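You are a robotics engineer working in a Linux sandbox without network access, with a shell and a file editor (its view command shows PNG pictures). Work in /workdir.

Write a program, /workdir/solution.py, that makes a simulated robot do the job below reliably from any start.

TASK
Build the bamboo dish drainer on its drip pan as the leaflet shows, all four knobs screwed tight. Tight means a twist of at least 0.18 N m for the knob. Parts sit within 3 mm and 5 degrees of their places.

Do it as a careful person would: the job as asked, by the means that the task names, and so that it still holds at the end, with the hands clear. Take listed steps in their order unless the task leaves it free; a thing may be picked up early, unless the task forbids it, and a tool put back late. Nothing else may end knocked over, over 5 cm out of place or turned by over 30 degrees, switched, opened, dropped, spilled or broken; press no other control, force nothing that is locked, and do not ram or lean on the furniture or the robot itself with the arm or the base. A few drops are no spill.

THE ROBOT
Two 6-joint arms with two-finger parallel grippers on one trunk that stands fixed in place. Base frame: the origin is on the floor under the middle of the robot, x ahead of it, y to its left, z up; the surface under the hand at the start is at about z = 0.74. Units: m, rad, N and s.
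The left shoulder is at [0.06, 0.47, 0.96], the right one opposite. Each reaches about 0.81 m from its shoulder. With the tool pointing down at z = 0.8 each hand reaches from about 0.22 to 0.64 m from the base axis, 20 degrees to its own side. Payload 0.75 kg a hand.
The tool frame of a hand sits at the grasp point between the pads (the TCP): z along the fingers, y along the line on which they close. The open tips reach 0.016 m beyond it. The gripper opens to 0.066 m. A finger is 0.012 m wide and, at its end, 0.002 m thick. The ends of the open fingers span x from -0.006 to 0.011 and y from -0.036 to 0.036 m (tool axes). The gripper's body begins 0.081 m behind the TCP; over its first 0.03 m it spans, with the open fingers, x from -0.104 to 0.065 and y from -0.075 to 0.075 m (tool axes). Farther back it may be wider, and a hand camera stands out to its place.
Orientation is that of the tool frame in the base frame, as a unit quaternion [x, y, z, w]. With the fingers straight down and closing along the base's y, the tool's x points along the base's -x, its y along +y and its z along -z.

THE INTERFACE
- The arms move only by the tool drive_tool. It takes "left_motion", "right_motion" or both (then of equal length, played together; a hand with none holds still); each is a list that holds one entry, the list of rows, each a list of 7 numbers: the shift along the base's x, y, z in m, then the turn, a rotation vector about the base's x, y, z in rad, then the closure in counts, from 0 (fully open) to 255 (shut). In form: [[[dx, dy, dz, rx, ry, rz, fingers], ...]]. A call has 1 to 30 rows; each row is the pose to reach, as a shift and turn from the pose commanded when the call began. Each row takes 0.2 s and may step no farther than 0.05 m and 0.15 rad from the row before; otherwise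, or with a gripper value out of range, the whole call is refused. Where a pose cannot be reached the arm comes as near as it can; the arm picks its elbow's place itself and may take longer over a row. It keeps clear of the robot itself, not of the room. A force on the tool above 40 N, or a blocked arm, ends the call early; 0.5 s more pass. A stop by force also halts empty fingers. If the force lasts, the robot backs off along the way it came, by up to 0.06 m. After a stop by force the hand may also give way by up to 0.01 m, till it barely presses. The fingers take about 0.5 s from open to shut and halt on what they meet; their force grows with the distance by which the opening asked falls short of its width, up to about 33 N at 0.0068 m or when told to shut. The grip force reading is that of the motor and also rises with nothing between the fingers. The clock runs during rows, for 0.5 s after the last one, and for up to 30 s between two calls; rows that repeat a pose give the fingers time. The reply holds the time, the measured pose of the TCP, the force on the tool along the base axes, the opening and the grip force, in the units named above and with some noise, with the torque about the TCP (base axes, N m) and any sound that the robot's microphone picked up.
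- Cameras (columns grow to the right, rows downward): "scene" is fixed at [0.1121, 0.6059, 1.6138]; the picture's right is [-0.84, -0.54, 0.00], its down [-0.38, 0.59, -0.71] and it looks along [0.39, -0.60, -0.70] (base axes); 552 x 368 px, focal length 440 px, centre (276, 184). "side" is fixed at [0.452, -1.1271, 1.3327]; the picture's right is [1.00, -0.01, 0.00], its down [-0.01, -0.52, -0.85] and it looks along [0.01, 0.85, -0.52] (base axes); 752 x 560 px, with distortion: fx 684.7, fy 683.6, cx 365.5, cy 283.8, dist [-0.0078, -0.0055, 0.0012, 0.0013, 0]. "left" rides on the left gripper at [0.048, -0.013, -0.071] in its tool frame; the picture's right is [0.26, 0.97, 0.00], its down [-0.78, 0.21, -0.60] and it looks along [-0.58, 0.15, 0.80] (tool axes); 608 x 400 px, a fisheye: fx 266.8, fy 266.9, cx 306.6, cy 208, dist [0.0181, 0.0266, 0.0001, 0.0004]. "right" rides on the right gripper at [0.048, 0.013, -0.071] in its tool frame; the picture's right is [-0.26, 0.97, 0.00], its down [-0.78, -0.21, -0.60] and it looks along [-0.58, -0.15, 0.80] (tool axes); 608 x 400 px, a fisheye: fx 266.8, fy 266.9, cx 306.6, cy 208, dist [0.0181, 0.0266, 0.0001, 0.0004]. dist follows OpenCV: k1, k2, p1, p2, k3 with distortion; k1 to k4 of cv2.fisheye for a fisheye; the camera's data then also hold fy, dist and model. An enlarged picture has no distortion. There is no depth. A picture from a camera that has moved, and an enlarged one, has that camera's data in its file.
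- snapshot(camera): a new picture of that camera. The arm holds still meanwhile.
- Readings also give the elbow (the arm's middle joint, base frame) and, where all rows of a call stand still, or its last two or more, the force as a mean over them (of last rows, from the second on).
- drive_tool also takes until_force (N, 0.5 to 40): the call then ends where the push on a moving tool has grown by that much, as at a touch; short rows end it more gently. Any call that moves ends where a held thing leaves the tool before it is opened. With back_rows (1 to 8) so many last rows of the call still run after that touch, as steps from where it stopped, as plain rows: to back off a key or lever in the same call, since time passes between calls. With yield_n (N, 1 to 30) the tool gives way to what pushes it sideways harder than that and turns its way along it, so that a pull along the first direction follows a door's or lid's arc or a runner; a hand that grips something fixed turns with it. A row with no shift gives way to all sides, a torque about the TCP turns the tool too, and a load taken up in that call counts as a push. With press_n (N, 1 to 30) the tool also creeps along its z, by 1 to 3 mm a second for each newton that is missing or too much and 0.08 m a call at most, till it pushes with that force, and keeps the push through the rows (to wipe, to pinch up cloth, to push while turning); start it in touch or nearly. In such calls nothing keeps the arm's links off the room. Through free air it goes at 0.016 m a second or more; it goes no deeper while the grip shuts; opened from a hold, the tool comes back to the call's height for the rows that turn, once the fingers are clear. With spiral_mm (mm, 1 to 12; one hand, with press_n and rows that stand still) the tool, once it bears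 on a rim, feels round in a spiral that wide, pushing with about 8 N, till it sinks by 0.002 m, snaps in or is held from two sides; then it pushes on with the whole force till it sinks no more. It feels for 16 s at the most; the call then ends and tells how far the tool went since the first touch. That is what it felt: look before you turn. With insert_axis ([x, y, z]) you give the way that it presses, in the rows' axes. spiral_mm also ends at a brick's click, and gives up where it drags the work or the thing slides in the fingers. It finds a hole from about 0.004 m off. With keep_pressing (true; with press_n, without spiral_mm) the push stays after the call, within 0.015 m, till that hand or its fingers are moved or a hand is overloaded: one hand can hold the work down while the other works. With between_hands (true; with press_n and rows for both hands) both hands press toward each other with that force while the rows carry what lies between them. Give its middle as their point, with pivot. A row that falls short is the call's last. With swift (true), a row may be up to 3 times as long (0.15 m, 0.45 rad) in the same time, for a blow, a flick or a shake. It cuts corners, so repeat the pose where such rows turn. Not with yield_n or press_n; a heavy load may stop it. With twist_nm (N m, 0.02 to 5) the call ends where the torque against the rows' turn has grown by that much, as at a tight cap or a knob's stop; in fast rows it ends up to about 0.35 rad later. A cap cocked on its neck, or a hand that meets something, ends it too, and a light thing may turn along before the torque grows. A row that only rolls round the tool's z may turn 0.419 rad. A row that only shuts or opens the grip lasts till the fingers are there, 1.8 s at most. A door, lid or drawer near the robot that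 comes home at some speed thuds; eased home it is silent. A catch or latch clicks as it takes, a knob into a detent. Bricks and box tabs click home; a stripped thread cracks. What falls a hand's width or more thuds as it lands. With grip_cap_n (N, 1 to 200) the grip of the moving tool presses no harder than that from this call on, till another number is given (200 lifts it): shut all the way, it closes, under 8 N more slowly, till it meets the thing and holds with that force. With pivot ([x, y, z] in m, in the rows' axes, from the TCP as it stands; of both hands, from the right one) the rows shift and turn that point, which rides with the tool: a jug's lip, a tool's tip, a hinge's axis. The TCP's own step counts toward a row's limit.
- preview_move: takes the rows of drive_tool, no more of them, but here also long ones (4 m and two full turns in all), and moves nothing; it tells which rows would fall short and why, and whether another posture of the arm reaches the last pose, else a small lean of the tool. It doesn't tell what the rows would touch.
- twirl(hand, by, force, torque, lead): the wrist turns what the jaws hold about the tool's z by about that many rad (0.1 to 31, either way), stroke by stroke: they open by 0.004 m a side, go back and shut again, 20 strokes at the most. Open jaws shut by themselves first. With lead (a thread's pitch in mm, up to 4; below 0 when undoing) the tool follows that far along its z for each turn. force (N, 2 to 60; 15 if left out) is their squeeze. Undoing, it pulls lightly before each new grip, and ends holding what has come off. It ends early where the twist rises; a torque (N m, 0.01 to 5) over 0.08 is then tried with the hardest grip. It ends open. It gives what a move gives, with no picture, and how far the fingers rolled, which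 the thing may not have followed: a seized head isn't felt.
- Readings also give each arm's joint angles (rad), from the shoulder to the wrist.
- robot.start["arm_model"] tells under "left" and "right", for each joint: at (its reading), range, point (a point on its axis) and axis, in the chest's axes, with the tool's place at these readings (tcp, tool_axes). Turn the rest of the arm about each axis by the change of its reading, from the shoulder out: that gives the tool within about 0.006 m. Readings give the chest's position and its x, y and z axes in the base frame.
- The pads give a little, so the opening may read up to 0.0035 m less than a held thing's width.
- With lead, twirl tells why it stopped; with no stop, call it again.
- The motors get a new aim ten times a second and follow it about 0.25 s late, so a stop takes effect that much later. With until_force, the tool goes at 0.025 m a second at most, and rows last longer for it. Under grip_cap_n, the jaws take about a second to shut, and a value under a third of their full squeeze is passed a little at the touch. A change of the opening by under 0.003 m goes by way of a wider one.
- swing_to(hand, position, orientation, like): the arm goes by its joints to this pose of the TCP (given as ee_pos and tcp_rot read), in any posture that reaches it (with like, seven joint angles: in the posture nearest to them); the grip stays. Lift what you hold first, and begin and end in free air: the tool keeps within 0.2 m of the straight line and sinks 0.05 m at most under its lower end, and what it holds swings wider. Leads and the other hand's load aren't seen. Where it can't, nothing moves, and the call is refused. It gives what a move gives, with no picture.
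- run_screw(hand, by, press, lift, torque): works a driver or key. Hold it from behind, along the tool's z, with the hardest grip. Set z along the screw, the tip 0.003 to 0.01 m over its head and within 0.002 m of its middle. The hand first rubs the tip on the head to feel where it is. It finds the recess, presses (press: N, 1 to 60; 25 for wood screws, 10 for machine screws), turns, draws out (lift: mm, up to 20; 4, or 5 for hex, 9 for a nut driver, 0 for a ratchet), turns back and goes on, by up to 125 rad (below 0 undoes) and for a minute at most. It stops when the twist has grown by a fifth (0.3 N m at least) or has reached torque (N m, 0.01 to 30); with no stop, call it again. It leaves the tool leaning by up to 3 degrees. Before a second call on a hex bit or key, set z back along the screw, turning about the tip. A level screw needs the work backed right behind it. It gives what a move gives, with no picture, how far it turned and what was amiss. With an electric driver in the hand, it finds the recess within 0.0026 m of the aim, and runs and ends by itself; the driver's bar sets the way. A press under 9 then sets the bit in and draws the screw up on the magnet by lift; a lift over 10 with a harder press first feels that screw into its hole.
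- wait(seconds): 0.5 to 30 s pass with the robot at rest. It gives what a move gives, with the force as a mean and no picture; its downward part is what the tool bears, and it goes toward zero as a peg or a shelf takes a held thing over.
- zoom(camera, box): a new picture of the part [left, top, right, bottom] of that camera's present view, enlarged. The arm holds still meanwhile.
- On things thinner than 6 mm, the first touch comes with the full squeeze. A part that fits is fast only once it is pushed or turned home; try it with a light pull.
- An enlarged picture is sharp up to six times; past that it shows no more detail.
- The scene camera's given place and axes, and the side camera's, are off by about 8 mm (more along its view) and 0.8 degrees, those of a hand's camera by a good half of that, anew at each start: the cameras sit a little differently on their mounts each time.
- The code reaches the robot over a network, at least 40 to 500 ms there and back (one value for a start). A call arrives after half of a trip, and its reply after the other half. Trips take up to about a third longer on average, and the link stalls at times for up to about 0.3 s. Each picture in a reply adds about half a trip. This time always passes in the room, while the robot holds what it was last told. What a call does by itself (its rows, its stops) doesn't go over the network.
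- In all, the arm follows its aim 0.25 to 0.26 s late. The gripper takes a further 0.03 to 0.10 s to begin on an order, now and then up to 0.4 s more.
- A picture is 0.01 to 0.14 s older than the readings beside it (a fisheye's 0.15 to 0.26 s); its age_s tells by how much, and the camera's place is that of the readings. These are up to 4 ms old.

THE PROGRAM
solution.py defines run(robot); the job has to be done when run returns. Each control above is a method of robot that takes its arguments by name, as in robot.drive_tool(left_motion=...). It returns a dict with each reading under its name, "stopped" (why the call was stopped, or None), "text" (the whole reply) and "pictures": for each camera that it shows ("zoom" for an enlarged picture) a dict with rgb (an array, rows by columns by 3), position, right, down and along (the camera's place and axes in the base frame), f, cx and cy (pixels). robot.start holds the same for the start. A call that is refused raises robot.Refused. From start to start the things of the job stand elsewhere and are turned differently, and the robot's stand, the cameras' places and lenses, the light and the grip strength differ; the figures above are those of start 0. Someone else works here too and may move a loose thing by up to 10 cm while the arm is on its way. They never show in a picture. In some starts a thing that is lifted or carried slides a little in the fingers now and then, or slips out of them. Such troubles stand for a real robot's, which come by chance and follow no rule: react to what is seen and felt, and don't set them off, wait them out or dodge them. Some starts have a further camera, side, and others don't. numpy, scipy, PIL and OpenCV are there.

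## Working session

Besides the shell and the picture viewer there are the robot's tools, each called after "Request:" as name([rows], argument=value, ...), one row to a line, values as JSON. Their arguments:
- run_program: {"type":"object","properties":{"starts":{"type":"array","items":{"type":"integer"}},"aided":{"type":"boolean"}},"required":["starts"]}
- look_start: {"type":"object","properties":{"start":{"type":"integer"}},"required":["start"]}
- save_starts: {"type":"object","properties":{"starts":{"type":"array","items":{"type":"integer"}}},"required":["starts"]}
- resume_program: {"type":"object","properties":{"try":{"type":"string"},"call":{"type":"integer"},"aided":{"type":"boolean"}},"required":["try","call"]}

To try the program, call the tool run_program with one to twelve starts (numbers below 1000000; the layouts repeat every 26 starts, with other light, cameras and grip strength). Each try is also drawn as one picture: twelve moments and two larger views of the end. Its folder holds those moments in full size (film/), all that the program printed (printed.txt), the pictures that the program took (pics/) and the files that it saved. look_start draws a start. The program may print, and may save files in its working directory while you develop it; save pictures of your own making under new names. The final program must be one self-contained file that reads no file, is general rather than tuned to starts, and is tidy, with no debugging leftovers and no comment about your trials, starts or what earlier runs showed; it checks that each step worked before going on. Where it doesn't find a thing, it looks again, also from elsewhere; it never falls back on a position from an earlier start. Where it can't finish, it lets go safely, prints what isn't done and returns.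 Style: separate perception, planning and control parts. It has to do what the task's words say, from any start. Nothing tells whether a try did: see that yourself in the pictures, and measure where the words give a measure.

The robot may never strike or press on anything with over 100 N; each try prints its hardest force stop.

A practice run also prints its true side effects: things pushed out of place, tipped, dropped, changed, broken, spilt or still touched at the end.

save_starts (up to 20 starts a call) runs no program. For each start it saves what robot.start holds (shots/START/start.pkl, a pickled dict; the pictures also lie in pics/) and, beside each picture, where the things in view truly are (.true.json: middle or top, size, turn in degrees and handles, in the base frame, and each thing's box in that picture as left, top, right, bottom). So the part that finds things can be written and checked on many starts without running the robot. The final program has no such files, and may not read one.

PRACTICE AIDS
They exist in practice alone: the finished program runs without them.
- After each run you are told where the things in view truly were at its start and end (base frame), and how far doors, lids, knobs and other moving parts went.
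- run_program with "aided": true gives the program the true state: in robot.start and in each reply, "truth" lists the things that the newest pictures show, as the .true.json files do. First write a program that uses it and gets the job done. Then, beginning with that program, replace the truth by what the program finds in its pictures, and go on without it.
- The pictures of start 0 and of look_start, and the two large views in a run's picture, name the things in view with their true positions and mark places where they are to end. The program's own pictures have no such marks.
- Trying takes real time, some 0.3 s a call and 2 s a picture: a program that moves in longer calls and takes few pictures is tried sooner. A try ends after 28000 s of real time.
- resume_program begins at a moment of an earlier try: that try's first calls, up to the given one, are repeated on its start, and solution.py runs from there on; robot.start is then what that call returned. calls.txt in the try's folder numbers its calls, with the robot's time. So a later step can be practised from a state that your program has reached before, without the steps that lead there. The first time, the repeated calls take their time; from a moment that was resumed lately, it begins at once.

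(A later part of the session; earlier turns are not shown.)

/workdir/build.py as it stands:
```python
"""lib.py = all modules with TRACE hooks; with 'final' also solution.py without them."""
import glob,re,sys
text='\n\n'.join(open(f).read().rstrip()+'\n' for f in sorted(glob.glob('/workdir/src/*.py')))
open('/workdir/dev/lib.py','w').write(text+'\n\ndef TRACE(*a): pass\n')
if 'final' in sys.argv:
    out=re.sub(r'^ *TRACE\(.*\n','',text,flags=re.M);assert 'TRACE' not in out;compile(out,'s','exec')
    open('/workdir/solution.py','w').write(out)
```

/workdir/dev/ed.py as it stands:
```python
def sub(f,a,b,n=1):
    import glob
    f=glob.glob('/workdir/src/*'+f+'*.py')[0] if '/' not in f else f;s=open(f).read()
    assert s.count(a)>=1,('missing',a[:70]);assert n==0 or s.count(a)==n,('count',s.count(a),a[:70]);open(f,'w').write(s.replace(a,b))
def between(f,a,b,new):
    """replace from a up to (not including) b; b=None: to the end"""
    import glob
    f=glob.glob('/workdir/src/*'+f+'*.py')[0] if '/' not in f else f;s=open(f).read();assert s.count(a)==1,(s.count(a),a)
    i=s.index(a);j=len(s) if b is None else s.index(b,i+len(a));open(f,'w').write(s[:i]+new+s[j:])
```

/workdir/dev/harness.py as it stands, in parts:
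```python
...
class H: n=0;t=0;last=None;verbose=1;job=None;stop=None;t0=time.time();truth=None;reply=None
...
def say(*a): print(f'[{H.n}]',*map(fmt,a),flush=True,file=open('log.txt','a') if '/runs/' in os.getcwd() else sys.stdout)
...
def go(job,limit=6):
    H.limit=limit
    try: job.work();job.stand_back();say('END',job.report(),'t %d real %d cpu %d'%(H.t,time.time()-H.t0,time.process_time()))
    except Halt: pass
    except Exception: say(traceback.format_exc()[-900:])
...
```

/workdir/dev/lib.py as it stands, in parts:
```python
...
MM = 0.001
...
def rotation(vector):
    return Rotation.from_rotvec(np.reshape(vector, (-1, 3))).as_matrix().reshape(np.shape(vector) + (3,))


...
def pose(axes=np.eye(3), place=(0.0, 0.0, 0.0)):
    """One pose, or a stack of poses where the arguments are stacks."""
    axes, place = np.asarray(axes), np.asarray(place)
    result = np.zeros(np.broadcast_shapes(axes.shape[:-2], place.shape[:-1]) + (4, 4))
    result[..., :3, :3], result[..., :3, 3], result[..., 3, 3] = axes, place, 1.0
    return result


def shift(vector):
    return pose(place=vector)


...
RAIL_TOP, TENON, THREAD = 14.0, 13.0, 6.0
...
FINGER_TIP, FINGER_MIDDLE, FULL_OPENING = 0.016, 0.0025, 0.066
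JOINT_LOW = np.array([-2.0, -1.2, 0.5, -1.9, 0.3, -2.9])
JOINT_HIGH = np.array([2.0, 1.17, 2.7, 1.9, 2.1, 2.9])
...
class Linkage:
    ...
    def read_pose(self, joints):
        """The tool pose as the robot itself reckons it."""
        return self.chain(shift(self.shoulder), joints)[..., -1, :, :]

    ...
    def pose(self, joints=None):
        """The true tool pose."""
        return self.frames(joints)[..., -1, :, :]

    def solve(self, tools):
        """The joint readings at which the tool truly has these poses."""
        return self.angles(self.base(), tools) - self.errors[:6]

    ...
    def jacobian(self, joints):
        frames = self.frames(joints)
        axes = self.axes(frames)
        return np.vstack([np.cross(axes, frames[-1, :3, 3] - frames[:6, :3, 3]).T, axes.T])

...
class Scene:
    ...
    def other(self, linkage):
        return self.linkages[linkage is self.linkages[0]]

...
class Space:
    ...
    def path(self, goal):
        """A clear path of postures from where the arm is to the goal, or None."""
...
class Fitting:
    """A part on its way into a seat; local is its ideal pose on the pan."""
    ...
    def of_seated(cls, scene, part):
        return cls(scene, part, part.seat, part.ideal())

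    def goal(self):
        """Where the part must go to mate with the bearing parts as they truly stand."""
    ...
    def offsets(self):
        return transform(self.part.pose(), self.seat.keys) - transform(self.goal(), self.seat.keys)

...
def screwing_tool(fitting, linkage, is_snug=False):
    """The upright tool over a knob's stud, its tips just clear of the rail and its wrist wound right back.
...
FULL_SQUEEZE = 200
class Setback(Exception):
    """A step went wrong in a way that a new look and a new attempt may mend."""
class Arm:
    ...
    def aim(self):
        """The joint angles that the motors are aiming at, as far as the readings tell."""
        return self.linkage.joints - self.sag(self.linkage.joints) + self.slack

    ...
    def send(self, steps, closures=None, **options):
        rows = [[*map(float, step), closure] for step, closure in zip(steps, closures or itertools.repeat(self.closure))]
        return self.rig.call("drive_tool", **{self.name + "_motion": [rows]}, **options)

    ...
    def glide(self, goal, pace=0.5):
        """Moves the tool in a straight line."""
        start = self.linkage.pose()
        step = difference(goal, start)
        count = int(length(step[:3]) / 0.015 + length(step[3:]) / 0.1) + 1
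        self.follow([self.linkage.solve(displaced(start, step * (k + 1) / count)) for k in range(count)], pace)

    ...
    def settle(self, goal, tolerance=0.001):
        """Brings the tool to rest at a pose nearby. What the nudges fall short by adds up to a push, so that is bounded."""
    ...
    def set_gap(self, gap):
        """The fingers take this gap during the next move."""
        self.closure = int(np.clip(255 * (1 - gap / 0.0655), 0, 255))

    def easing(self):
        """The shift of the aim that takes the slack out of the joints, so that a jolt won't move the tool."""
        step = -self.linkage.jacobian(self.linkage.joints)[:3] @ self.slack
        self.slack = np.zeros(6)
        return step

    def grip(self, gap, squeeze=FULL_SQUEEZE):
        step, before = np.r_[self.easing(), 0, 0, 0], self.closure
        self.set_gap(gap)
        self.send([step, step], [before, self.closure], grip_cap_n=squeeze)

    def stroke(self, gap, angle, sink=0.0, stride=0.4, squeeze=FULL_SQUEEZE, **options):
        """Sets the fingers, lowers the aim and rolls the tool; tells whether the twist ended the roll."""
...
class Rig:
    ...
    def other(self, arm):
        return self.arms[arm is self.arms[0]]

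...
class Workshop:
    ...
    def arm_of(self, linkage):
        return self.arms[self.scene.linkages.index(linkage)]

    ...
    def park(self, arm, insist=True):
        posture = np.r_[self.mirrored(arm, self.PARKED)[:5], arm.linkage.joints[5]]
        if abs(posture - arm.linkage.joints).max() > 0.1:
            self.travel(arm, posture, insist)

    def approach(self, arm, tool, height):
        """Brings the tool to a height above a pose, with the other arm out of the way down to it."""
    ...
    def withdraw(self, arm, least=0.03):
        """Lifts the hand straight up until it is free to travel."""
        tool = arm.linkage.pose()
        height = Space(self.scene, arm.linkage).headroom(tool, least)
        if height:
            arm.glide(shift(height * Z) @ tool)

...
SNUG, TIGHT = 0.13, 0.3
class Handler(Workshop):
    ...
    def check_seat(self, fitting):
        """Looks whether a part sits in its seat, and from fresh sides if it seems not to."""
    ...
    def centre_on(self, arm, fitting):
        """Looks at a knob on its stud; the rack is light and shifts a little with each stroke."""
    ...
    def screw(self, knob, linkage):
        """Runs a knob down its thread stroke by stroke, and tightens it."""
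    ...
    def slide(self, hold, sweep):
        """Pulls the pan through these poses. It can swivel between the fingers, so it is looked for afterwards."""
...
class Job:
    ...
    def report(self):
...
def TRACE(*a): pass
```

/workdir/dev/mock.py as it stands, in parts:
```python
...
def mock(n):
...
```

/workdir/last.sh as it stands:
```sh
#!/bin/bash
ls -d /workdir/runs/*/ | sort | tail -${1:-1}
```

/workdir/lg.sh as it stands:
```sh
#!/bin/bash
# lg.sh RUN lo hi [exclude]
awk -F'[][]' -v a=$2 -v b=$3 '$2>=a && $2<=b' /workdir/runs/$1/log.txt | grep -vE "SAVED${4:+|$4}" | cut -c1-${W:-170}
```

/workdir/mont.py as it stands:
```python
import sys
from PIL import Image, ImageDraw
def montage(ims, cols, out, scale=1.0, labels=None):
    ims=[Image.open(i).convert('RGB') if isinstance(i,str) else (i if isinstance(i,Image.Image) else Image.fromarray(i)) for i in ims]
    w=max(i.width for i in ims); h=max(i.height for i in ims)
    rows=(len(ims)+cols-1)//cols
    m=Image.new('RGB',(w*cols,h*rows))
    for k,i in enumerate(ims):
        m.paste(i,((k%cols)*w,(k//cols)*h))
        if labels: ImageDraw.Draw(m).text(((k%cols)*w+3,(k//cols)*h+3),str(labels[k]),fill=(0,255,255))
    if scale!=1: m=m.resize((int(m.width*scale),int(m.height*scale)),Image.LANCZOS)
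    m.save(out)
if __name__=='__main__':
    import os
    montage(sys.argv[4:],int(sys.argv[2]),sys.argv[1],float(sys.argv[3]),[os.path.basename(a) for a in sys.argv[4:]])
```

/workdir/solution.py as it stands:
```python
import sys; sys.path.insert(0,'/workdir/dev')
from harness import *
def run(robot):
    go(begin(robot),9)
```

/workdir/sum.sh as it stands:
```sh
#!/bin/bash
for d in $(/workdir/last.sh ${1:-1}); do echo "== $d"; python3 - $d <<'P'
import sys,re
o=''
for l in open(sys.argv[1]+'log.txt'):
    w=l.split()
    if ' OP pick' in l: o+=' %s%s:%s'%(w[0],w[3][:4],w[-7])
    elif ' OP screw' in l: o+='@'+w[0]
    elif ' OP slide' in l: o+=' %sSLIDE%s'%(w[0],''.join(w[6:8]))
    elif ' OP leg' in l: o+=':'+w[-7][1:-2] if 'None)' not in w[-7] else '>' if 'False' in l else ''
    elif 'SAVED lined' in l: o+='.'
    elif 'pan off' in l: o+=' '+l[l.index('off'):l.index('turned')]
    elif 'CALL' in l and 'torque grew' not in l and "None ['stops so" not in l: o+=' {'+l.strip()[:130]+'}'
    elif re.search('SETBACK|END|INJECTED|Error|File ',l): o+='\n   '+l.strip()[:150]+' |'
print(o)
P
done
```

```bash
cd /workdir; python3 - <<'E'
import sys; sys.path.insert(0,'dev')
from ed import *
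between('g_','    def stroke(','\n\nclass Rig','''    def stroke(self, gap, angle, rise=0.0, stride=0.4, squeeze=FULL_SQUEEZE, **options):
        """Sets the fingers, lifts the aim and rolls the tool, as far as one call goes; tells whether the twist ended the roll."""
        axis, before, step = self.linkage.read_pose(self.aim())[:3, 2], self.closure, self.easing()
        rolls = np.linspace(0, angle, int(np.ceil(abs(angle) / stride)) + 1)[:28]
        self.set_gap(gap)
        reply = self.send(2 * [np.r_[step, 0, 0, 0]] + [np.r_[step + rise * Z, roll * axis] for roll in rolls],
                          [before] + [self.closure] * (len(rolls) + 1), grip_cap_n=squeeze, **options)
        lifting = np.linalg.inv(self.linkage.jacobian(self.linkage.joints))[:, 2]
        self.slack = np.clip(lifting * rise * (not reply["stopped"]), -self.LAG, self.LAG)
        if reply["stopped"] and "torque" not in reply["stopped"]:
            raise Setback(f"the {self.name} arm was stopped: {reply['stopped']}")
        return bool(reply["stopped"])
''')
between('f_','def screwing_tool','def screwing_hand','''def screwing_tool(fitting, linkage, is_snug=False):
    """The upright tool over a knob's stud, its tips just clear of the rail and its wrist wound right back.

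    The middle of the pads lies beside the wrist's axis; the short, hard last stroke needs the knob right between them.
    """
    height = FINGER_TIP + 0.0035 + 0.8 * np.clip(fitting.offsets()[0, 2], 0, THREAD * MM)
    joints = linkage.solve(pose(rotation(np.pi * Y), fitting.goal()[:3, 3] + height * Z))
    return linkage.pose(np.r_[joints[:5], JOINT_LOW[5]]) @ shift(-FINGER_MIDDLE * (1 if is_snug else 0.6) * X)


''')
between('i_','    def screw(','    def slide(','''    def screw(self, knob, linkage):
        """Runs a knob down its thread stroke by stroke, slowly near the rail, and tightens it. The hand winds back above it."""
        arm, fitting = self.arm_of(linkage), Fitting.of_seated(self.scene, knob)
        wide, snug = 0.052, False
        self.park(self.rig.other(arm))
        arm.set_gap(wide)
        self.approach(arm, screwing_tool(fitting, linkage), 0.02)
        self.centre_on(arm, fitting)
        arm.glide(shift(0.012 * Z) @ screwing_tool(fitting, linkage))
        for _ in range(20):
            self.centre_on(arm, fitting)
            arm.settle(screwing_tool(fitting, linkage, snug), 0.0012)
            if snug:
                knob.tight = arm.stroke(0, 0.54, stride=0.02, twist_nm=TIGHT) or arm.twist > TIGHT - 0.03
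                snug = arm.twist > SNUG
            else:
                stride = 0.3 if fitting.offsets()[0, 2] > 0.002 else 0.1
                snug = arm.stroke(0, JOINT_HIGH[5] - linkage.joints[5], -0.002, stride, 22, twist_nm=SNUG)
            TRACE("note", "stroke", snug, knob.tight, arm.twist, linkage.gap, linkage.joints[5], fitting.offsets() / MM, (linkage.pose()[:3, 3] - fitting.goal()[:3, 3]) / MM, arm.force)
            if linkage.gap < 0.023:
                knob.tight = False
                break
            if knob.tight:
                break
            arm.stroke(wide, JOINT_LOW[5] - linkage.joints[5], 0.02)
        arm.grip(wide)
        self.withdraw(arm)
        self.check_seat(fitting)
        if not knob.tight:
            raise Setback("a knob hasn't come tight")

''')
E
python3 build.py; W=140; export W; ./lg.sh 031_start111 334 341; ./lg.sh 031_start21 351 358; ./lg.sh 031_start1 274 285;  ./lg.sh 031_start112 222 233; ./lg.sh 031_start118 683 694;  python3 mont.py pics/m1.png 4 0.5 runs/031_start111/ov_033[68].jpg runs/031_start21/ov_035[35].jpg runs/031_start1/ov_0276.jpg runs/031_start112/ov_0224.jpg runs/031_start118/ov_0686.jpg runs/031_start111/ov_0833.jpg
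```

```text
[334]    look pa:97/44 fr:56/84 fr:184/93 sl:92/60 sl:81/100 sl:161/89 sl:54/100
[334]    seated slat [0.4 -0.8 0.1 0.3 -0.8 0.4] [-12.2 -1.3]
[334] OP pick slat (0.52,0.36,39) L62/24 t 545 real 629 cpu 63
[336]     recapture slat 240/80
[336]     recapture slat 239/82
[336]     recapture slat 239/80
[336]     recapture slat 240/80
[336]     recapture slat 239/82
[336]     recapture slat 240/82
[336]     recapture slat 240/79
[336]     recapture slat 232/100
[336]    look ra:127/95 sl:233/100 kn:100/84
[336] SETBACK the slat has moved
[336] OP pick slat (0.51,0.35,39) L32/36 t 551 real 634 cpu 64
[338]     recapture slat 183/77
[338]     recapture slat 187/79
[338]     recapture slat 181/79
[338]     recapture slat 182/77
[338]     recapture slat 176/81
[338]     recapture slat 184/79
[338]     recapture slat 183/77
[338]     recapture slat 182/100
[338]    look ra:95/93 sl:182/100 kn:84/88
[338] SETBACK the slat has moved
[338] OP pick slat (0.50,0.34,39) L62/24 t 554 real 637 cpu 65
[340]    look ra:142/89 sl:216/100 kn:69/72
[351]    look pa:99/29 fr:22/69 fr:64/89 sl:102/74 sl:23/70 sl:144/99 sl:141/91 sl:166/96 kn:14/100
[351]    seated slat [-0.4 1.2 0.3 0.0 1.2 -0.3] [2.0 2.3]
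[351] OP pick slat (0.66,0.21,176) L2/24 t 576 real 633 cpu 72
[353]     recapture slat 173/85
[353]     recapture slat 174/80
[353]     recapture slat 172/81
[353]     recapture slat 172/80
[353]     recapture slat 172/77
[353]     recapture slat 174/81
[353]     recapture slat 173/81
[353]     recapture slat 176/81
[353]     recapture slat 173/81
[353]     recapture slat 173/79
[353]     recapture slat 171/80
[353]     recapture slat 175/80
[353]     recapture slat 174/80
[353]     recapture slat 171/80
[353]     recapture slat 179/84
[353]     recapture slat 169/77
[353]     recapture slat 175/98
[353]    look ra:192/79 sl:176/99
[353] SETBACK the slat has moved
[353] OP pick slat (0.69,0.21,176) L32/24 t 582 real 638 cpu 73
[355]     recapture slat 181/100
[355]    look ra:97/76 sl:180/100
[355] SETBACK the slat has moved
[355] OP pick slat (0.71,0.21,176) L32/24 t 589 real 643 cpu 73
[357]    look ra:56/84 sl:267/100
[274]    look pa:241/93 ra:126/84 fr:315/95 fr:212/81 sl:13/100 sl:78/99 kn:16/100 kn:26/100
[274]    inspected [0.7 0.3]
[274] OP pick slat (0.48,-0.74,-168) R2/0 t 508 real 565 cpu 99
[276]    look ra:44/0e14 sl:193/100
[276] SETBACK a three-peg rail is not where it was
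[281]    look bl:82/98 sl:185/93 kn:64/98 kn:32/90 pe:48/95 pe:46/99 pe:42/83 pe:36/98 pe:13/65 pe:14/92 pe:17/91
[281]     hunt three-peg rail 0.89 218/94 [584.7 -552.9 746.9] 50 [-0.0 -0.0 1.0]
[281]     hunt three-peg rail 0.88 220/94 [584.3 -553.3 746.2] 50 [-0.0 -0.0 1.0]
[281]     hunt three-peg rail 0.88 212/97 [584.3 -553.0 746.9] -129 [-0.0 -0.0 1.0]
[281]     hunt three-peg rail 0.92 177/62 [580.1 -553.3 750.4] -129 [-0.0 1.0 0.0]
[281]     hunt three-peg rail 0.91 179/61 [580.2 -553.3 750.9] -129 [-0.0 1.0 0.0]
[281]     hunt three-peg rail 0.88 185/66 [582.2 -550.8 750.6] 50 [0.0 1.0 0.0]
[285]     side three-peg rail [-0.0 -0.0 1.0] 557/97
[285]     side three-peg rail [-0.0 1.0 0.0] 552/46
[285]     side three-peg rail [-0.0 0.0 -1.0] 557/97
[285]     side three-peg rail [-0.0 -1.0 -0.0] 553/46
[285] OP pick slat (0.49,0.39,-4) L2/0 t 532 real 585 cpu 102
[222]    look pa:65/44 fr:132/94 fr:125/96 sl:13/100 sl:210/71 sl:15/80 sl:176/90 kn:20/85 kn:42/80 kn:25/65 kn:15/84
[222]    seated slat [0.4 0.0 -0.7 0.3 0.0 -0.5] [1.5 -1.4]
[222] OP pick slat (0.67,0.27,-178) L28/36 t 369 real 426 cpu 50
[224]     recapture slat 179/0
[224]    look ra:69/88 sl:101/77e48 sl:173/0 sl:129/93
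[224] SETBACK a slat is not where it was
[229]    look pa:93/86 ra:65/96 fr:167/98 sl:216/84 sl:247/87 sl:17/100 kn:67/100 kn:67/100 kn:44/100 kn:64/100
[229]     hunt slat 0.86 262/95 [618.5 223.2 748.4] -178 [0.0 -0.0 1.0]
[229]     hunt slat 0.86 260/95 [618.5 223.2 747.9] -178 [0.0 -0.0 1.0]
[229]     hunt slat 0.82 259/95 [617.1 223.1 747.6] 1 [-0.0 0.0 1.0]
[229]     hunt slat 0.82 193/86 [619.0 222.9 746.5] -179 [-0.0 1.0 0.0]
[229]     hunt slat 0.82 194/87 [618.9 222.8 746.1] -178 [0.0 1.0 0.0]
[229]     hunt slat 0.72 192/85 [619.1 223.1 746.2] 1 [0.0 1.0 -0.0]
[229]     hunt slat 0.86 268/96 [618.3 222.7 747.4] -178 [0.0 -0.0 -1.0]
[229]     hunt slat 0.86 268/96 [618.5 222.6 747.5] -178 [0.0 0.0 -1.0]
[229]     hunt slat 0.81 266/96 [616.8 223.0 748.3] 1 [0.0 -0.0 -1.0]
[233]     side slat [0.0 0.0 -1.0] 426/91
[233]     side slat [0.0 -1.0 -0.0] 382/64
[233]     side slat [0.0 -0.0 1.0] 376/99
[233]     side slat [0.0 1.0 0.0] 360/67
[233] OP pick slat (0.61,0.31,-174) L57/24 t 392 real 452 cpu 55
[683]    look pa:25/0 ra:144/92 sl:112/95 sl:48/100 kn:289/80
[683] OP pick knob (0.37,-0.02,-90) R0/0 t 1161 real 1209 cpu 90
[686]     recapture knob 233/10
[686]    look ra:102/31 sl:67/97 kn:226/10e15
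[686] SETBACK a knob is not where it was
[690]    look pa:96/26 ra:312/90 ra:156/79 fr:111/89 fr:100/99 sl:302/98 sl:296/82 sl:238/96 sl:263/99 sl:148/100 kn:25/84 kn:60/90
[690]     hunt knob 0.34 39/78 [373.5 -21.3 853.6] -29 [0.5 -0.5 0.7]
[690]     hunt knob 0.33 40/70 [371.1 -21.8 858.3] 50 [-0.7 -0.4 0.6]
[690]     hunt knob 0.32 39/71 [373.1 -21.3 852.4] -166 [-0.4 0.7 0.5]
[690]     hunt knob 0.33 38/80 [372.8 -23.4 854.7] -11 [-0.5 0.7 0.6]
[690]     hunt knob 0.33 34/76 [371.3 -22.3 854.5] -77 [0.8 0.5 0.3]
[690]     hunt knob 0.34 28/55 [373.1 -24.1 847.0] -126 [0.9 -0.1 -0.4]
[690]     hunt knob 0.33 22/73 [368.2 -25.9 860.8] -161 [0.9 -0.3 -0.3]
[690]     hunt knob 0.33 41/82 [369.5 -23.5 863.5] 40 [-0.2 0.9 -0.4]
[694]     side knob [-0.3 0.9 -0.4] 226/17
[694]     side knob [-0.1 -0.2 -1.0] 272/54
[694]     side knob [-0.3 -0.8 0.6] 289/26
[694]     side knob [-0.1 0.4 0.9] 306/56
[694] OP pick knob (0.37,-0.02,35) R1/0 t 1185 real 1235 cpu 96
```

View /workdir/pics/m1.png

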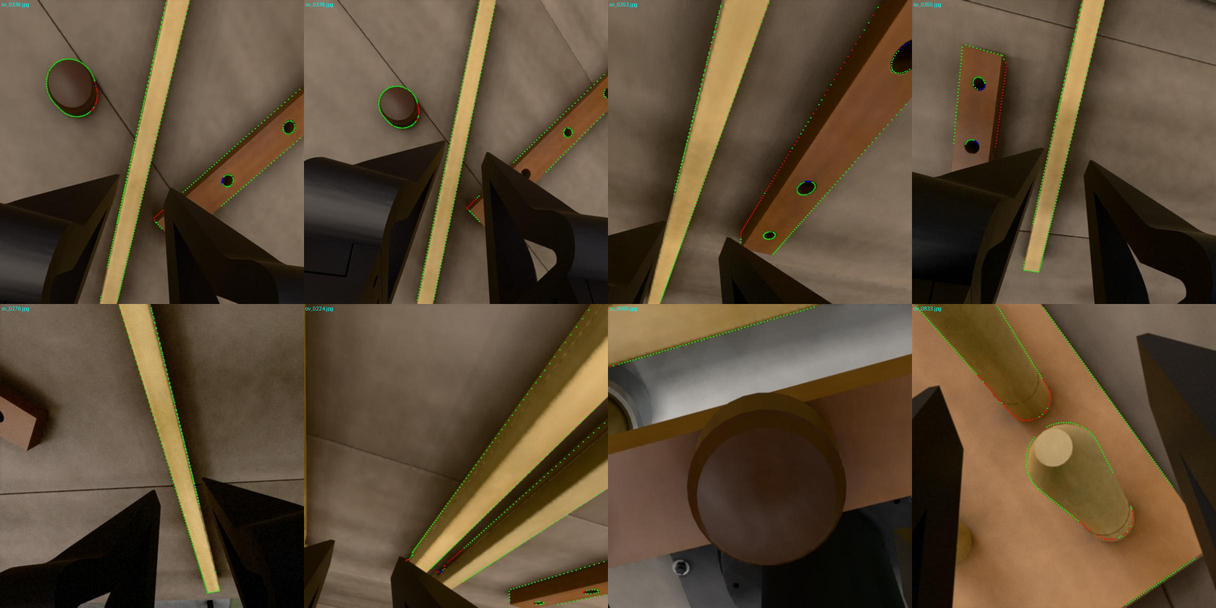

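```bash
cd /workdir/dev; free -m | head -2; timeout 200 python3 - <<'E' | cut -c1-150
import subprocess,resource
print(subprocess.run('python3 mock.py 3',shell=True,capture_output=True,text=True).stdout[:100]);print(resource.getrusage(resource.RUSAGE_CHILDREN).ru_maxrss/1e3)
E
python3 - <<'E'
from ed import *
sub('/workdir/dev/harness.py',"say('END',job.report(),'t %d real %d cpu %d'%(H.t,time.time()-H.t0,time.process_time()))","say('END',job.report(),'t %d real %d cpu %d MB %d'%(H.t,time.time()-H.t0,time.process_time(),__import__('resource').getrusage(0).ru_maxrss/1e3))")
E
cd ..; cat solution.py; df -h . | tail -1; rm -rf /tmp/src_033; cp -r src /tmp/src_033
```

```text
               total        used        free      shared  buff/cache   available
Mem:            3984         394        3411          13         437        3590
3 calls 482 pics 228 t 998 cpu 52 DONE  slat:L2/12>(0.52,0.28,-179) knob:R1/0>(0.57,-0.39,5) thre:R2
566.808
import sys; sys.path.insert(0,'/workdir/dev')
from harness import *
def run(robot):
    go(begin(robot),9)
/dev/vda        252G  9.2G   73G  12% /
```

Request:
run_program(starts=[132,134,136,139,140,141,143,145], aided=true)

```text
start 132: the program ran to its end; ended at 1810 s after 1047 calls; force stops 0; side effects: none; picture: runs/033_start132/film.png
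truly, at the start (base frame, m): drip pan middle [0.541, -0.16, 0.753], turned -96.0 degrees; end frame middle [0.554, -0.39, 0.75], turned -94.0 degrees; end frame middle [0.618, -0.562, 0.75], turned -91.0 degrees; slat middle [0.523, 0.027, 0.748], turned -3.0 degrees; slat middle [0.506, 0.07, 0.748], turned 0.0 degrees; slat middle [0.514, 0.108, 0.748], turned 4.0 degrees; slat middle [0.509, 0.153, 0.748], turned -3.0 degrees; slat middle [0.503, 0.195, 0.748], turned 2.0 degrees; four-peg rail middle [0.413, 0.328, 0.747], turned 18.0 degrees; long peg middle [0.385, -0.41, 0.803], turned -97.0 degrees; long peg middle [0.38, -0.451, 0.803], turned -97.0 degrees; long peg middle [0.375, -0.493, 0.803], turned -97.0 degrees; long peg middle [0.37, -0.535, 0.803], turned -97.0 degrees; three-peg rail middle [0.333, -0.074, 0.747], turned -92.0 degrees; short peg middle [0.341, -0.425, 0.786], turned -97.0 degrees; short peg middle [0.336, -0.467, 0.786], turned -97.0 degrees
truly, at the end (base frame, m): drip pan middle [0.373, -0.071, 0.753], turned -82.0 degrees; end frame middle [0.358, 0.043, 0.8], turned 98.0 degrees; end frame middle [0.388, -0.185, 0.8], turned 97.0 degrees; slat middle [0.373, -0.071, 0.793], turned -82.0 degrees; slat middle [0.344, -0.075, 0.793], turned -82.0 degrees; slat middle [0.402, -0.067, 0.793], turned -83.0 degrees; slat middle [0.432, -0.063, 0.793], turned -83.0 degrees; slat middle [0.314, -0.079, 0.793], turned -82.0 degrees; four-peg rail middle [0.456, -0.059, 0.839], turned 98.0 degrees; long peg middle [0.466, -0.137, 0.889], turned 52.0 degrees; long peg middle [0.446, 0.018, 0.889], turned 30.0 degrees; long peg middle [0.459, -0.085, 0.889], turned 74.0 degrees; long peg middle [0.453, -0.033, 0.889], turned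 75.0 degrees; three-peg rail middle [0.289, -0.082, 0.839], turned -83.0 degrees; short peg middle [0.289, -0.082, 0.872], turned -174.0 degrees; short peg middle [0.297, -0.147, 0.872], turned -36.0 degrees

start 134: the program ran to its end; ended at 2196 s after 1155 calls; force stops 0; side effects: none; picture: runs/033_start134/film.png
truly, at the start (base frame, m): drip pan middle [0.596, -0.213, 0.753], turned -91.0 degrees; end frame middle [0.598, -0.435, 0.75], turned -94.0 degrees; end frame middle [0.598, -0.607, 0.75], turned -115.0 degrees; slat middle [0.59, -0.037, 0.748], turned -179.0 degrees; slat middle [0.529, 0.012, 0.748], turned -1.0 degrees; slat middle [0.503, 0.059, 0.748], turned 1.0 degrees; slat middle [0.546, 0.097, 0.748], turned 2.0 degrees; slat middle [0.55, 0.146, 0.748], turned 3.0 degrees; four-peg rail middle [0.642, 0.268, 0.747], turned 146.0 degrees; long peg middle [0.447, -0.433, 0.803], turned -96.0 degrees; long peg middle [0.442, -0.475, 0.803], turned -96.0 degrees; long peg middle [0.438, -0.517, 0.803], turned -96.0 degrees; long peg middle [0.434, -0.559, 0.803], turned -96.0 degrees; three-peg rail middle [0.409, -0.148, 0.747], turned -96.0 degrees; short peg middle [0.403, -0.45, 0.786], turned -96.0 degrees; short peg middle [0.399, -0.492, 0.786], turned -96.0 degrees
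truly, at the end (base frame, m): drip pan middle [0.414, -0.011, 0.753], turned -90.0 degrees; end frame middle [0.414, 0.103, 0.8], turned 90.0 degrees; end frame middle [0.413, -0.126, 0.8], turned 90.0 degrees; slat middle [0.354, -0.011, 0.793], turned -90.0 degrees; slat middle [0.443, -0.012, 0.793], turned -90.0 degrees; slat middle [0.473, -0.012, 0.793], turned -90.0 degrees; slat middle [0.383, -0.011, 0.793], turned -90.0 degrees; slat middle [0.414, -0.011, 0.793], turned -91.0 degrees; four-peg rail middle [0.498, -0.012, 0.839], turned 89.0 degrees; long peg middle [0.499, 0.066, 0.889], turned -1.0 degrees; long peg middle [0.498, 0.014, 0.889], turned -147.0 degrees; long peg middle [0.497, -0.038, 0.889], turned 57.0 degrees; long peg middle [0.497, -0.09, 0.889], turned 66.0 degrees; three-peg rail middle [0.329, -0.01, 0.839], turned 89.0 degrees; short peg middle [0.328, -0.076, 0.872], turned 80.0 degrees; short peg middle [0.33, 0.054, 0.872], turned 89.0 degrees

start 136: the program ran to its end; ended at 1279 s after 521 calls; force stops 0; side effects: dishrack slat1 on the floor; dishrack rail0 on the floor; picture: runs/033_start136/film.png
truly, at the start (base frame, m): drip pan middle [0.579, -0.094, 0.753], turned -96.0 degrees; end frame middle [0.575, -0.327, 0.75], turned -96.0 degrees; end frame middle [0.628, -0.517, 0.75], turned -60.0 degrees; slat middle [0.565, 0.083, 0.748], turned -1.0 degrees; slat middle [0.573, 0.121, 0.748], turned 1.0 degrees; slat middle [0.573, 0.166, 0.748], turned -175.0 degrees; slat middle [0.596, 0.212, 0.748], turned -2.0 degrees; slat middle [0.579, 0.249, 0.748], turned 1.0 degrees; four-peg rail middle [0.489, 0.37, 0.747], turned -27.0 degrees; long peg middle [0.429, -0.344, 0.803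], turned -89.0 degrees; long peg middle [0.43, -0.386, 0.803], turned -89.0 degrees; long peg middle [0.43, -0.428, 0.803], turned -89.0 degrees; long peg middle [0.431, -0.47, 0.803], turned -89.0 degrees; three-peg rail middle [0.423, -0.098, 0.747], turned -87.0 degrees; short peg middle [0.387, -0.365, 0.786], turned -89.0 degrees; short peg middle [0.388, -0.407, 0.786], turned -89.0 degrees
truly, at the end (base frame, m): drip pan middle [0.579, -0.094, 0.753], turned -96.0 degrees; end frame middle [0.575, -0.327, 0.75], turned -96.0 degrees; end frame middle [0.628, -0.517, 0.75], turned -60.0 degrees; slat middle [0.565, 0.083, 0.748], turned -1.0 degrees; slat middle [-0.001, 0.528, 0.008], turned -21.0 degrees; slat middle [0.433, 0.301, 0.748], turned -60.0 degrees; slat middle [0.397, 0.339, 0.748], turned 120.0 degrees; slat middle [0.384, 0.337, 0.748], turned 120.0 degrees; four-peg rail middle [0.199, 0.45, 0.007], turned -172.0 degrees; long peg middle [0.429, -0.344, 0.803], turned -89.0 degrees; long peg middle [0.43, -0.386, 0.803], turned -89.0 degrees; long peg middle [0.43, -0.428, 0.803], turned -89.0 degrees; long peg middle [0.431, -0.47, 0.803], turned -89.0 degrees; three-peg rail middle [0.513, -0.467, 0.747], turned 40.0 degrees; short peg middle [0.387, -0.365, 0.786], turned -89.0 degrees; short peg middle [0.388, -0.407, 0.786], turned -89.0 degrees

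start 139: the program ran to its end; ended at 1874 s after 993 calls; force stops 0; side effects: none; picture: runs/033_start139/film.png
truly, at the start (base frame, m): drip pan middle [0.558, 0.006, 0.753], turned -89.0 degrees; end frame middle [0.6, -0.245, 0.75], turned -91.0 degrees; end frame middle [0.592, -0.412, 0.75], turned -117.0 degrees; slat middle [0.593, 0.179, 0.748], turned -4.0 degrees; slat middle [0.644, 0.24, 0.748], turned 4.0 degrees; slat middle [0.346, 0.401, 0.748], turned -84.0 degrees; slat middle [0.517, 0.291, 0.748], turned -3.0 degrees; slat middle [0.53, 0.343, 0.748], turned -6.0 degrees; four-peg rail middle [0.551, 0.402, 0.747], turned -1.0 degrees; long peg middle [0.408, -0.21, 0.803], turned -86.0 degrees; long peg middle [0.411, -0.252, 0.803], turned -86.0 degrees; long peg middle [0.414, -0.293, 0.803], turned -86.0 degrees; long peg middle [0.417, -0.335, 0.803], turned -86.0 degrees; three-peg rail middle [0.392, -0.025, 0.747], turned -93.0 degrees; short peg middle [0.368, -0.234, 0.786], turned -86.0 degrees; short peg middle [0.371, -0.276, 0.786], turned -86.0 degrees
truly, at the end (base frame, m): drip pan middle [0.399, 0.012, 0.753], turned -90.0 degrees; end frame middle [0.4, 0.126, 0.8], turned -90.0 degrees; end frame middle [0.398, -0.103, 0.8], turned 89.0 degrees; slat middle [0.429, 0.011, 0.793], turned -90.0 degrees; slat middle [0.459, 0.011, 0.793], turned -90.0 degrees; slat middle [0.369, 0.011, 0.793], turned 90.0 degrees; slat middle [0.399, 0.011, 0.793], turned 90.0 degrees; slat middle [0.339, 0.012, 0.793], turned 90.0 degrees; four-peg rail middle [0.483, 0.012, 0.839], turned -90.0 degrees; long peg middle [0.484, 0.089, 0.889], turned -158.0 degrees; long peg middle [0.483, 0.038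, 0.889], turned -153.0 degrees; long peg middle [0.483, -0.067, 0.889], turned -180.0 degrees; long peg middle [0.483, -0.015, 0.889], turned -158.0 degrees; three-peg rail middle [0.315, 0.012, 0.839], turned -91.0 degrees; short peg middle [0.314, -0.052, 0.872], turned 45.0 degrees; short peg middle [0.314, 0.012, 0.872], turned 90.0 degrees

start 140: the program ran to its end; ended at 1872 s after 1128 calls; force stops 0; side effects: none; picture: runs/033_start140/film.png
truly, at the start (base frame, m): drip pan middle [0.593, -0.101, 0.753], turned -100.0 degrees; end frame middle [0.58, -0.344, 0.75], turned -88.0 degrees; end frame middle [0.608, -0.529, 0.75], turned -66.0 degrees; slat middle [0.55, 0.078, 0.748], turned 0.0 degrees; slat middle [0.599, 0.121, 0.748], turned 3.0 degrees; slat middle [0.545, 0.164, 0.748], turned 2.0 degrees; slat middle [0.559, 0.201, 0.748], turned -2.0 degrees; slat middle [0.607, 0.244, 0.748], turned 4.0 degrees; four-peg rail middle [0.556, 0.403, 0.747], turned -60.0 degrees; long peg middle [0.415, -0.364, 0.803], turned -79.0 degrees; long peg middle [0.423, -0.406, 0.803], turned -79.0 degrees; long peg middle [0.43, -0.447, 0.803], turned -79.0 degrees; long peg middle [0.438, -0.488, 0.803], turned -79.0 degrees; three-peg rail middle [0.412, -0.085, 0.747], turned -93.0 degrees; short peg middle [0.377, -0.393, 0.786], turned -79.0 degrees; short peg middle [0.385, -0.434, 0.786], turned -79.0 degrees
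truly, at the end (base frame, m): drip pan middle [0.403, -0.018, 0.753], turned -89.0 degrees; end frame middle [0.405, -0.133, 0.8], turned 91.0 degrees; end frame middle [0.4, 0.098, 0.8], turned 91.0 degrees; slat middle [0.372, -0.018, 0.793], turned -89.0 degrees; slat middle [0.342, -0.019, 0.793], turned -89.0 degrees; slat middle [0.463, -0.016, 0.793], turned -89.0 degrees; slat middle [0.402, -0.018, 0.793], turned -89.0 degrees; slat middle [0.433, -0.017, 0.793], turned -89.0 degrees; four-peg rail middle [0.487, -0.016, 0.839], turned -89.0 degrees; long peg middle [0.488, -0.094, 0.889], turned -156.0 degrees; long peg middle [0.486, 0.01, 0.889], turned 48.0 degrees; long peg middle [0.487, -0.042, 0.889], turned 113.0 degrees; long peg middle [0.485, 0.062, 0.889], turned -133.0 degrees; three-peg rail middle [0.317, -0.019, 0.839], turned 91.0 degrees; short peg middle [0.316, 0.046, 0.872], turned 113.0 degrees; short peg middle [0.317, -0.019, 0.872], turned -157.0 degrees

start 141: the program ran to its end; ended at 2112 s after 997 calls; force stops 0; side effects: none; picture: runs/033_start141/film.png
truly, at the start (base frame, m): drip pan middle [0.599, -0.098, 0.753], turned -94.0 degrees; end frame middle [0.562, -0.335, 0.75], turned -100.0 degrees; end frame middle [0.692, -0.497, 0.75], turned -82.0 degrees; slat middle [0.55, 0.078, 0.748], turned 0.0 degrees; slat middle [0.504, 0.121, 0.748], turned 3.0 degrees; slat middle [0.55, 0.166, 0.748], turned 1.0 degrees; slat middle [0.479, 0.209, 0.748], turned -3.0 degrees; slat middle [0.545, 0.254, 0.748], turned 0.0 degrees; four-peg rail middle [0.655, 0.295, 0.747], turned -180.0 degrees; long peg middle [0.407, -0.34, 0.803], turned -88.0 degrees; long peg middle [0.408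, -0.382, 0.803], turned -88.0 degrees; long peg middle [0.409, -0.424, 0.803], turned -88.0 degrees; long peg middle [0.411, -0.466, 0.803], turned -88.0 degrees; three-peg rail middle [0.383, -0.129, 0.747], turned 106.0 degrees; short peg middle [0.365, -0.362, 0.786], turned -88.0 degrees; short peg middle [0.367, -0.404, 0.786], turned -88.0 degrees
truly, at the end (base frame, m): drip pan middle [0.402, -0.01, 0.753], turned -90.0 degrees; end frame middle [0.402, -0.124, 0.8], turned 90.0 degrees; end frame middle [0.403, 0.105, 0.8], turned 90.0 degrees; slat middle [0.343, -0.01, 0.793], turned -90.0 degrees; slat middle [0.462, -0.01, 0.793], turned -90.0 degrees; slat middle [0.432, -0.01, 0.793], turned -90.0 degrees; slat middle [0.403, -0.01, 0.793], turned -90.0 degrees; slat middle [0.373, -0.01, 0.793], turned -90.0 degrees; four-peg rail middle [0.487, -0.009, 0.839], turned 90.0 degrees; long peg middle [0.487, -0.035, 0.889], turned -135.0 degrees; long peg middle [0.487, 0.069, 0.889], turned -179.0 degrees; long peg middle [0.487, -0.087, 0.889], turned -158.0 degrees; long peg middle [0.487, 0.017, 0.889], turned -135.0 degrees; three-peg rail middle [0.318, -0.009, 0.839], turned -90.0 degrees; short peg middle [0.317, -0.074, 0.872], turned 68.0 degrees; short peg middle [0.318, -0.009, 0.872], turned -157.0 degrees

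start 143: the program ran to its end; ended at 2022 s after 1160 calls; force stops 0; side effects: none; picture: runs/033_start143/film.png
truly, at the start (base frame, m): drip pan middle [0.532, -0.15, 0.753], turned -95.0 degrees; end frame middle [0.546, -0.396, 0.75], turned -90.0 degrees; end frame middle [0.602, -0.571, 0.75], turned -79.0 degrees; slat middle [0.506, 0.026, 0.748], turned 1.0 degrees; slat middle [0.519, 0.063, 0.748], turned -2.0 degrees; slat middle [0.461, 0.112, 0.748], turned -1.0 degrees; slat middle [0.52, 0.153, 0.748], turned -2.0 degrees; slat middle [0.509, 0.212, 0.748], turned -3.0 degrees; four-peg rail middle [0.541, 0.355, 0.747], turned 50.0 degrees; long peg middle [0.348, -0.404, 0.803], turned -93.0 degrees; long peg middle [0.346, -0.446, 0.803], turned -93.0 degrees; long peg middle [0.343, -0.488, 0.803], turned -93.0 degrees; long peg middle [0.34, -0.53, 0.803], turned -93.0 degrees; three-peg rail middle [0.362, -0.132, 0.747], turned -89.0 degrees; short peg middle [0.305, -0.422, 0.786], turned -93.0 degrees; short peg middle [0.302, -0.464, 0.786], turned -93.0 degrees
truly, at the end (base frame, m): drip pan middle [0.35, -0.198, 0.753], turned -92.0 degrees; end frame middle [0.346, -0.313, 0.8], turned 88.0 degrees; end frame middle [0.355, -0.083, 0.8], turned 88.0 degrees; slat middle [0.38, -0.199, 0.793], turned -92.0 degrees; slat middle [0.29, -0.195, 0.793], turned -92.0 degrees; slat middle [0.32, -0.196, 0.793], turned -92.0 degrees; slat middle [0.41, -0.2, 0.793], turned 88.0 degrees; slat middle [0.35, -0.198, 0.793], turned -92.0 degrees; four-peg rail middle [0.435, -0.201, 0.839], turned -92.0 degrees; long peg middle [0.431, -0.278, 0.889], turned 20.0 degrees; long peg middle [0.435, -0.175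, 0.889], turned -160.0 degrees; long peg middle [0.438, -0.123, 0.889], turned 177.0 degrees; long peg middle [0.433, -0.227, 0.889], turned 179.0 degrees; three-peg rail middle [0.265, -0.195, 0.839], turned -92.0 degrees; short peg middle [0.267, -0.13, 0.872], turned -137.0 degrees; short peg middle [0.263, -0.259, 0.872], turned -47.0 degrees

start 145: the program ran to its end; ended at 2026 s after 978 calls; force stops 0; side effects: none; picture: runs/033_start145/film.png
truly, at the start (base frame, m): drip pan middle [0.554, -0.099, 0.753], turned -90.0 degrees; end frame middle [0.576, -0.328, 0.75], turned -90.0 degrees; end frame middle [0.647, -0.483, 0.75], turned -88.0 degrees; slat middle [0.5, 0.083, 0.748], turned -2.0 degrees; slat middle [0.506, 0.12, 0.748], turned 0.0 degrees; slat middle [0.552, 0.151, 0.748], turned 1.0 degrees; slat middle [0.457, 0.411, 0.748], turned -171.0 degrees; slat middle [0.555, 0.236, 0.748], turned -2.0 degrees; four-peg rail middle [0.497, 0.315, 0.747], turned -170.0 degrees; long peg middle [0.402, -0.354, 0.803], turned -102.0 degrees; long peg middle [0.393, -0.395, 0.803], turned -102.0 degrees; long peg middle [0.384, -0.436, 0.803], turned -102.0 degrees; long peg middle [0.375, -0.478, 0.803], turned -102.0 degrees; three-peg rail middle [0.39, -0.16, 0.747], turned -99.0 degrees; short peg middle [0.356, -0.366, 0.786], turned -102.0 degrees; short peg middle [0.348, -0.407, 0.786], turned -102.0 degrees
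truly, at the end (base frame, m): drip pan middle [0.359, -0.041, 0.753], turned -87.0 degrees; end frame middle [0.353, 0.074, 0.8], turned 93.0 degrees; end frame middle [0.364, -0.155, 0.8], turned 93.0 degrees; slat middle [0.329, -0.041, 0.793], turned -87.0 degrees; slat middle [0.418, -0.037, 0.793], turned -87.0 degrees; slat middle [0.389, -0.038, 0.793], turned -87.0 degrees; slat middle [0.299, -0.043, 0.793], turned -87.0 degrees; slat middle [0.359, -0.04, 0.793], turned -87.0 degrees; four-peg rail middle [0.443, -0.037, 0.839], turned 93.0 degrees; long peg middle [0.446, -0.114, 0.889], turned 160.0 degrees; long peg middle [0.444, -0.062, 0.889], turned 49.0 degrees; long peg middle [0.441, -0.011, 0.889], turned 48.0 degrees; long peg middle [0.439, 0.041, 0.889], turned 48.0 degrees; three-peg rail middle [0.275, -0.045, 0.839], turned -87.0 degrees; short peg middle [0.278, -0.109, 0.872], turned -64.0 degrees; short peg middle [0.275, -0.045, 0.872], turned 70.0 degrees
```

```bash
cd /workdir; ./sum.sh 8 | sed 's/{[^}]*held thing[^}]*}//g; s/was stopped: stopped in//; s/; the commanded pose is now the measured one//' | cut -c1-900
```

```text
== /workdir/runs/033_start132/
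 [34]knob:R1/0 [48]slat:L2/12 [61]thre:R2/0 
   [69] SETBACK the right arm  row 8 (right hand): the held thing left the tool | [80]thre:R2/12 [94]slat:L32/24 [109]SLIDE('R72/12','(0.37,-0.08,-84)') off [-0.3 -4.6 -0.0 0.1 0.1 -25.5]  [123]slat:L2/12 [137]SLIDE('R137/0','(0.38,-0.08,-81)') off [0.5 2.1 -0.0 -0.2 0.0 -15.9]  [150]end:R85/45. [179]end:R85/45.. [233]slat:L2/12. [261]slat:L2/12. [287]slat:L27/12. [318]slat:L2/24. [346]slat:L2/24.. [392]thre:R2/12 
   [402] SETBACK the right arm  row 9 (right hand): the held thing left the tool | [412]four:L32/24.. [453]thre:R2/12. [485]knob:L2/0.@[509] [558]knob:R1/0.@[586] [639]knob:L1/0.@[668] [735]knob:L2/18> [749]knob:R2/0.@[776] [839]long:R0/0. [869]long:R2/15. [897]long:R2/15. [925]long:R3/30. [961]shor:R0/0. [990]shor:R0/0. [1016]shor:R0/0.
   [1047] END The drainer is built and its four knobs are tight. t 1810 real 2514 cpu 155 MB 824 |
== /workdir/runs/033_start134/
 [34]slat:L2/12 [48]knob:R0/0 [64]thre:R2/0 [80]slat:L2/12 
   [90] SETBACK the left arm  row 8 (left hand): the held thing left the tool | [101]slat:L32/12 [114]knob:R1/18 [134]slat:L27/24 [148]slat:R32/36 [167]slat:L32/90:R2/24 [194]SLIDE('R114/20','(0.42,-0.02,-88)') {[201] CALL drive_tool None ['right hand out of reach, approached as far as the arm can: row 13 (row 13: the arm would meet the oth}
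   [201] SETBACK the robot refused a move: row 1 steps farther than a row can; nothing moved | [203]SLIDE('R114/20','(0.42,-0.02,-88)') off [10.9 7.2 -0.0 0.1 -0.1 80.8]  [224]SLIDE('R137/0','(0.42,-0.02,-88)') off [-0.1 -0.9 -0.0 -0.0 -0.1 -14.6]  [239]end:R85/45 
   [247] SETBACK the right arm  row 1 (right hand): the held thing left the tool | [254]end:R85/52. [285]end:R84/60. [318]slat:R2/0. [345]slat:L2/12. [381]slat:L2/12. [409]slat:L27/12. [435]slat:R2/12.. [484]thre:R2/0. [513]four:L28/24.... [590]knob:L0/0.@[616] [669]knob:R1/0.@[692] [745]knob:R2/0.@[767] [820]knob:L0/0.@[845] [920]long:R2/15.. [966]long:R3/30. [996]long:R3/30. [1028]long:R0/45. [1061]shor:R0/0. [1090]shor:R0/0. [1121]shor:R2/15.
   [1154] END The drainer is built and its four knobs are tight. t 2196 real 2659 cpu 170 MB 724 |
== /workdir/runs/033_start136/
 [34]knob:R2/0 [48]knob:L1/0
   [50] SETBACK a knob is not where it was | [61]knob:R0/0 [76]thre:R2/0 [89]knob:L2/0 [103]slat:L32/12 {[113] CALL drive_tool None ['heard: thud']}
   [114] SETBACK a four-peg rail is not where it was |
   [172] SETBACK some parts are nowhere to be seen |
   [253] SETBACK some parts are nowhere to be seen |
   [300] SETBACK some parts are nowhere to be seen |
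   [346] SETBACK some parts are nowhere to be seen | {[349] CALL drive_tool None ['heard: thud, thud']}
   [407] SETBACK some parts are nowhere to be seen |
   [464] SETBACK some parts are nowhere to be seen |
   [521] SETBACK some parts are nowhere to be seen |
== /workdir/runs/033_start139/
 [34]thre:R2/12 [48]knob:R2/18 [62]SLIDE('R2/24','(0.42,-0.00,-88)') off [0.3 -4.7 -0.0 0.1 0.1 -15.9]  [76]end:R85/52. [108]end:R16/90:L85/45. [155]slat:L2/0.. [192]slat:L2/12. [217]slat:L2/12. [242]slat:L2/24. [274]slat:L32/24. [311]thre:R2/0.. [355]four:L57/12. [388]knob:L2/0.@[413] [465]knob:R2/0.@[491] [545]knob:L0/0.@[568] [630]knob:L0/0> {[639] CALL drive_tool stopped in row 6 (left hand): the force on the tool changed by as much as was asked; the commanded pose now } [649]knob:R0/0.
   [692] SETBACK the knob can't go in as it now sits in the fingers |> [702]knob:R1/0.@[725] [791]long:R2/15. [820]long:R3/30. [847]long:R3/30. [874]long:R0/45. [906]shor:R1/0. [936]shor:R0/0. [962]shor:R2/15.
   [993] END The drainer is built and its four knobs are tight. t 1873 real 2378 cpu 122 MB 483 |
== /workdir/runs/033_start140/
 [34]thre:R2/0 [48]slat:L2/24 [62]knob:R2/18 [78]slat:L2/24 [91]SLIDE('R52/12','(0.42,-0.02,-87)') off [-4.3 -1.4 0.0 -0.1 -0.0 -14.1]  [108]end:R85/52
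   [110] SETBACK a end frame is not where it was | [115]end:R84/52. [151]end:R12/90:L85/45. [200]slat:L2/12. [226]slat:L2/0. [253]slat:L2/12.... [321]slat:L32/12. [352]slat:L32/24. [382]thre:R2/0. [410]four:L32/24... [482]knob:L2/0.@[511] [560]knob:R1/0.@[584] [645]knob:L1/0.@[672]
   [704] SETBACK a knob hasn't come tight |@[704] [765]knob:L2/0> [780]knob:R0/0.@[805] [888]long:R2/15. [916]long:R1/15. [949]long:R3/30.. [994]long:R2/45. [1027]shor:R0/0. [1056]shor:R0/0. [1088]shor:R0/15.
   [1128] END The drainer is built and its four knobs are tight. t 1872 real 2532 cpu 128 MB 646 |
== /workdir/runs/033_start141/
 [34]thre:R2/0 [48]slat:L2/12
   [50] SETBACK the slat has moved | [50]slat:L2/12
   [52] SETBACK the slat has moved | [52]slat:L2/24 [65]slat:L2/12
   [67] SETBACK the slat has moved | [67]slat:L2/12
   [69] SETBACK the slat has moved | [69]slat:L2/12
   [71] SETBACK the slat has moved | [71]slat:L27/12
   [73] SETBACK the slat has moved | [73]slat:L2/12 [89]SLIDE('R52/12','(0.42,-0.00,-88)') off [-2.8 -2.4 -0.0 0.0 0.0 -26.0]  [102]end:R85/52. [132]end:R12/90:L85/45. [178]slat:L2/0. [205]slat:L2/12. [235]slat:L2/12. [262]slat:L32/24. [288]slat:L32/12. [321]thre:R2/0. [351]four:L28/24. [389]knob:L1/0.@[416] [465]knob:L0/0.@[491] [558]knob:L1/0> [572]knob:R2/0.@[597] [651]knob:L0/0> [665]knob:R1/0.@[692] [757]long:R2/15. [783]long:R3/30. [811]long:R3/30. [841]long:R2/45.. [893]shor:R0/0. [922]shor:R0/0. [947]shor:R2/15..
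   [997] END The drainer is built and its four knobs are tight. t 2112 real 2633 cpu 132 MB 619 |
== /workdir/runs/033_start143/
 [34]knob:R2/0 [48]thre:R2/0 [63]knob:R0/0 [76]SLIDE('R22/12','(0.36,-0.18,-88)') off [1.0 -4.4 0.0 0.1 -0.2 -34.1]  [92]end:R85/52. [122]end:R85/45... [185]slat:L32/24.. [228]slat:L32/36. [259]slat:R32/36
   [272] SETBACK the slat can't go in as it now sits in the fingers |
   [279] SETBACK the slat can't go in as it now sits in the fingers | [291]slat:R2/12. [318]slat:L57/24
   [330] SETBACK the slat can't go in as it now sits in the fingers |> [338]slat:R32/12. [370]slat:L87/24... [435]thre:R2/0. [465]four:L93/36.....
   [542] SETBACK the four-peg rail doesn't go in |.. [589]knob:R0/0.@[613] [670]knob:R2/0.@[699] [760]knob:R1/0.@[790] [849]knob:L0/0> [863]knob:R2/0.@[888] [953]long:R0/0. [982]long:R0/0. [1013]long:R0/0. [1042]long:R0/0. [1077]shor:R0/15. [1102]shor:R0/15. [1127]shor:R0/15.
   [1160] END The drainer is built and its four knobs are tight. t 2022 real 2773 cpu 176 MB 896 |
== /workdir/runs/033_start145/
 [34]thre:R2/0 [49]knob:R0/0 [63]slat:L2/12 [77]knob:R1/18 [90]knob:L2/0 [106]SLIDE('R27/0','(0.37,-0.06,-87)')
   [122] SETBACK a end frame is not where it was | [127]end:R85/45. [157]end:R85/45. [192]slat:L2/12. [222]slat:L2/12. [247]slat:L2/12. [280]slat:L2/24. [308]slat:L61/36 
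   [316] SETBACK the left arm  row 8 (left hand): the held thing left the tool | [327]slat:L2/24. [364]thre:R2/0. [395]four:L28/24. [427]knob:R0/0.@[457] [529]knob:L0/0.@[553] [605]knob:R0/0.@[630] [685]knob:L0/0.@[710] [770]long:R0/0. [801]long:R3/15. [830]long:R3/15. [861]long:R3/30. [895]shor:R0/0. [920]shor:R0/0. [946]shor:R0/0.
   [978] END The drainer is built and its four knobs are tight. t 2025 real 2483 cpu 131 MB 719 |
```

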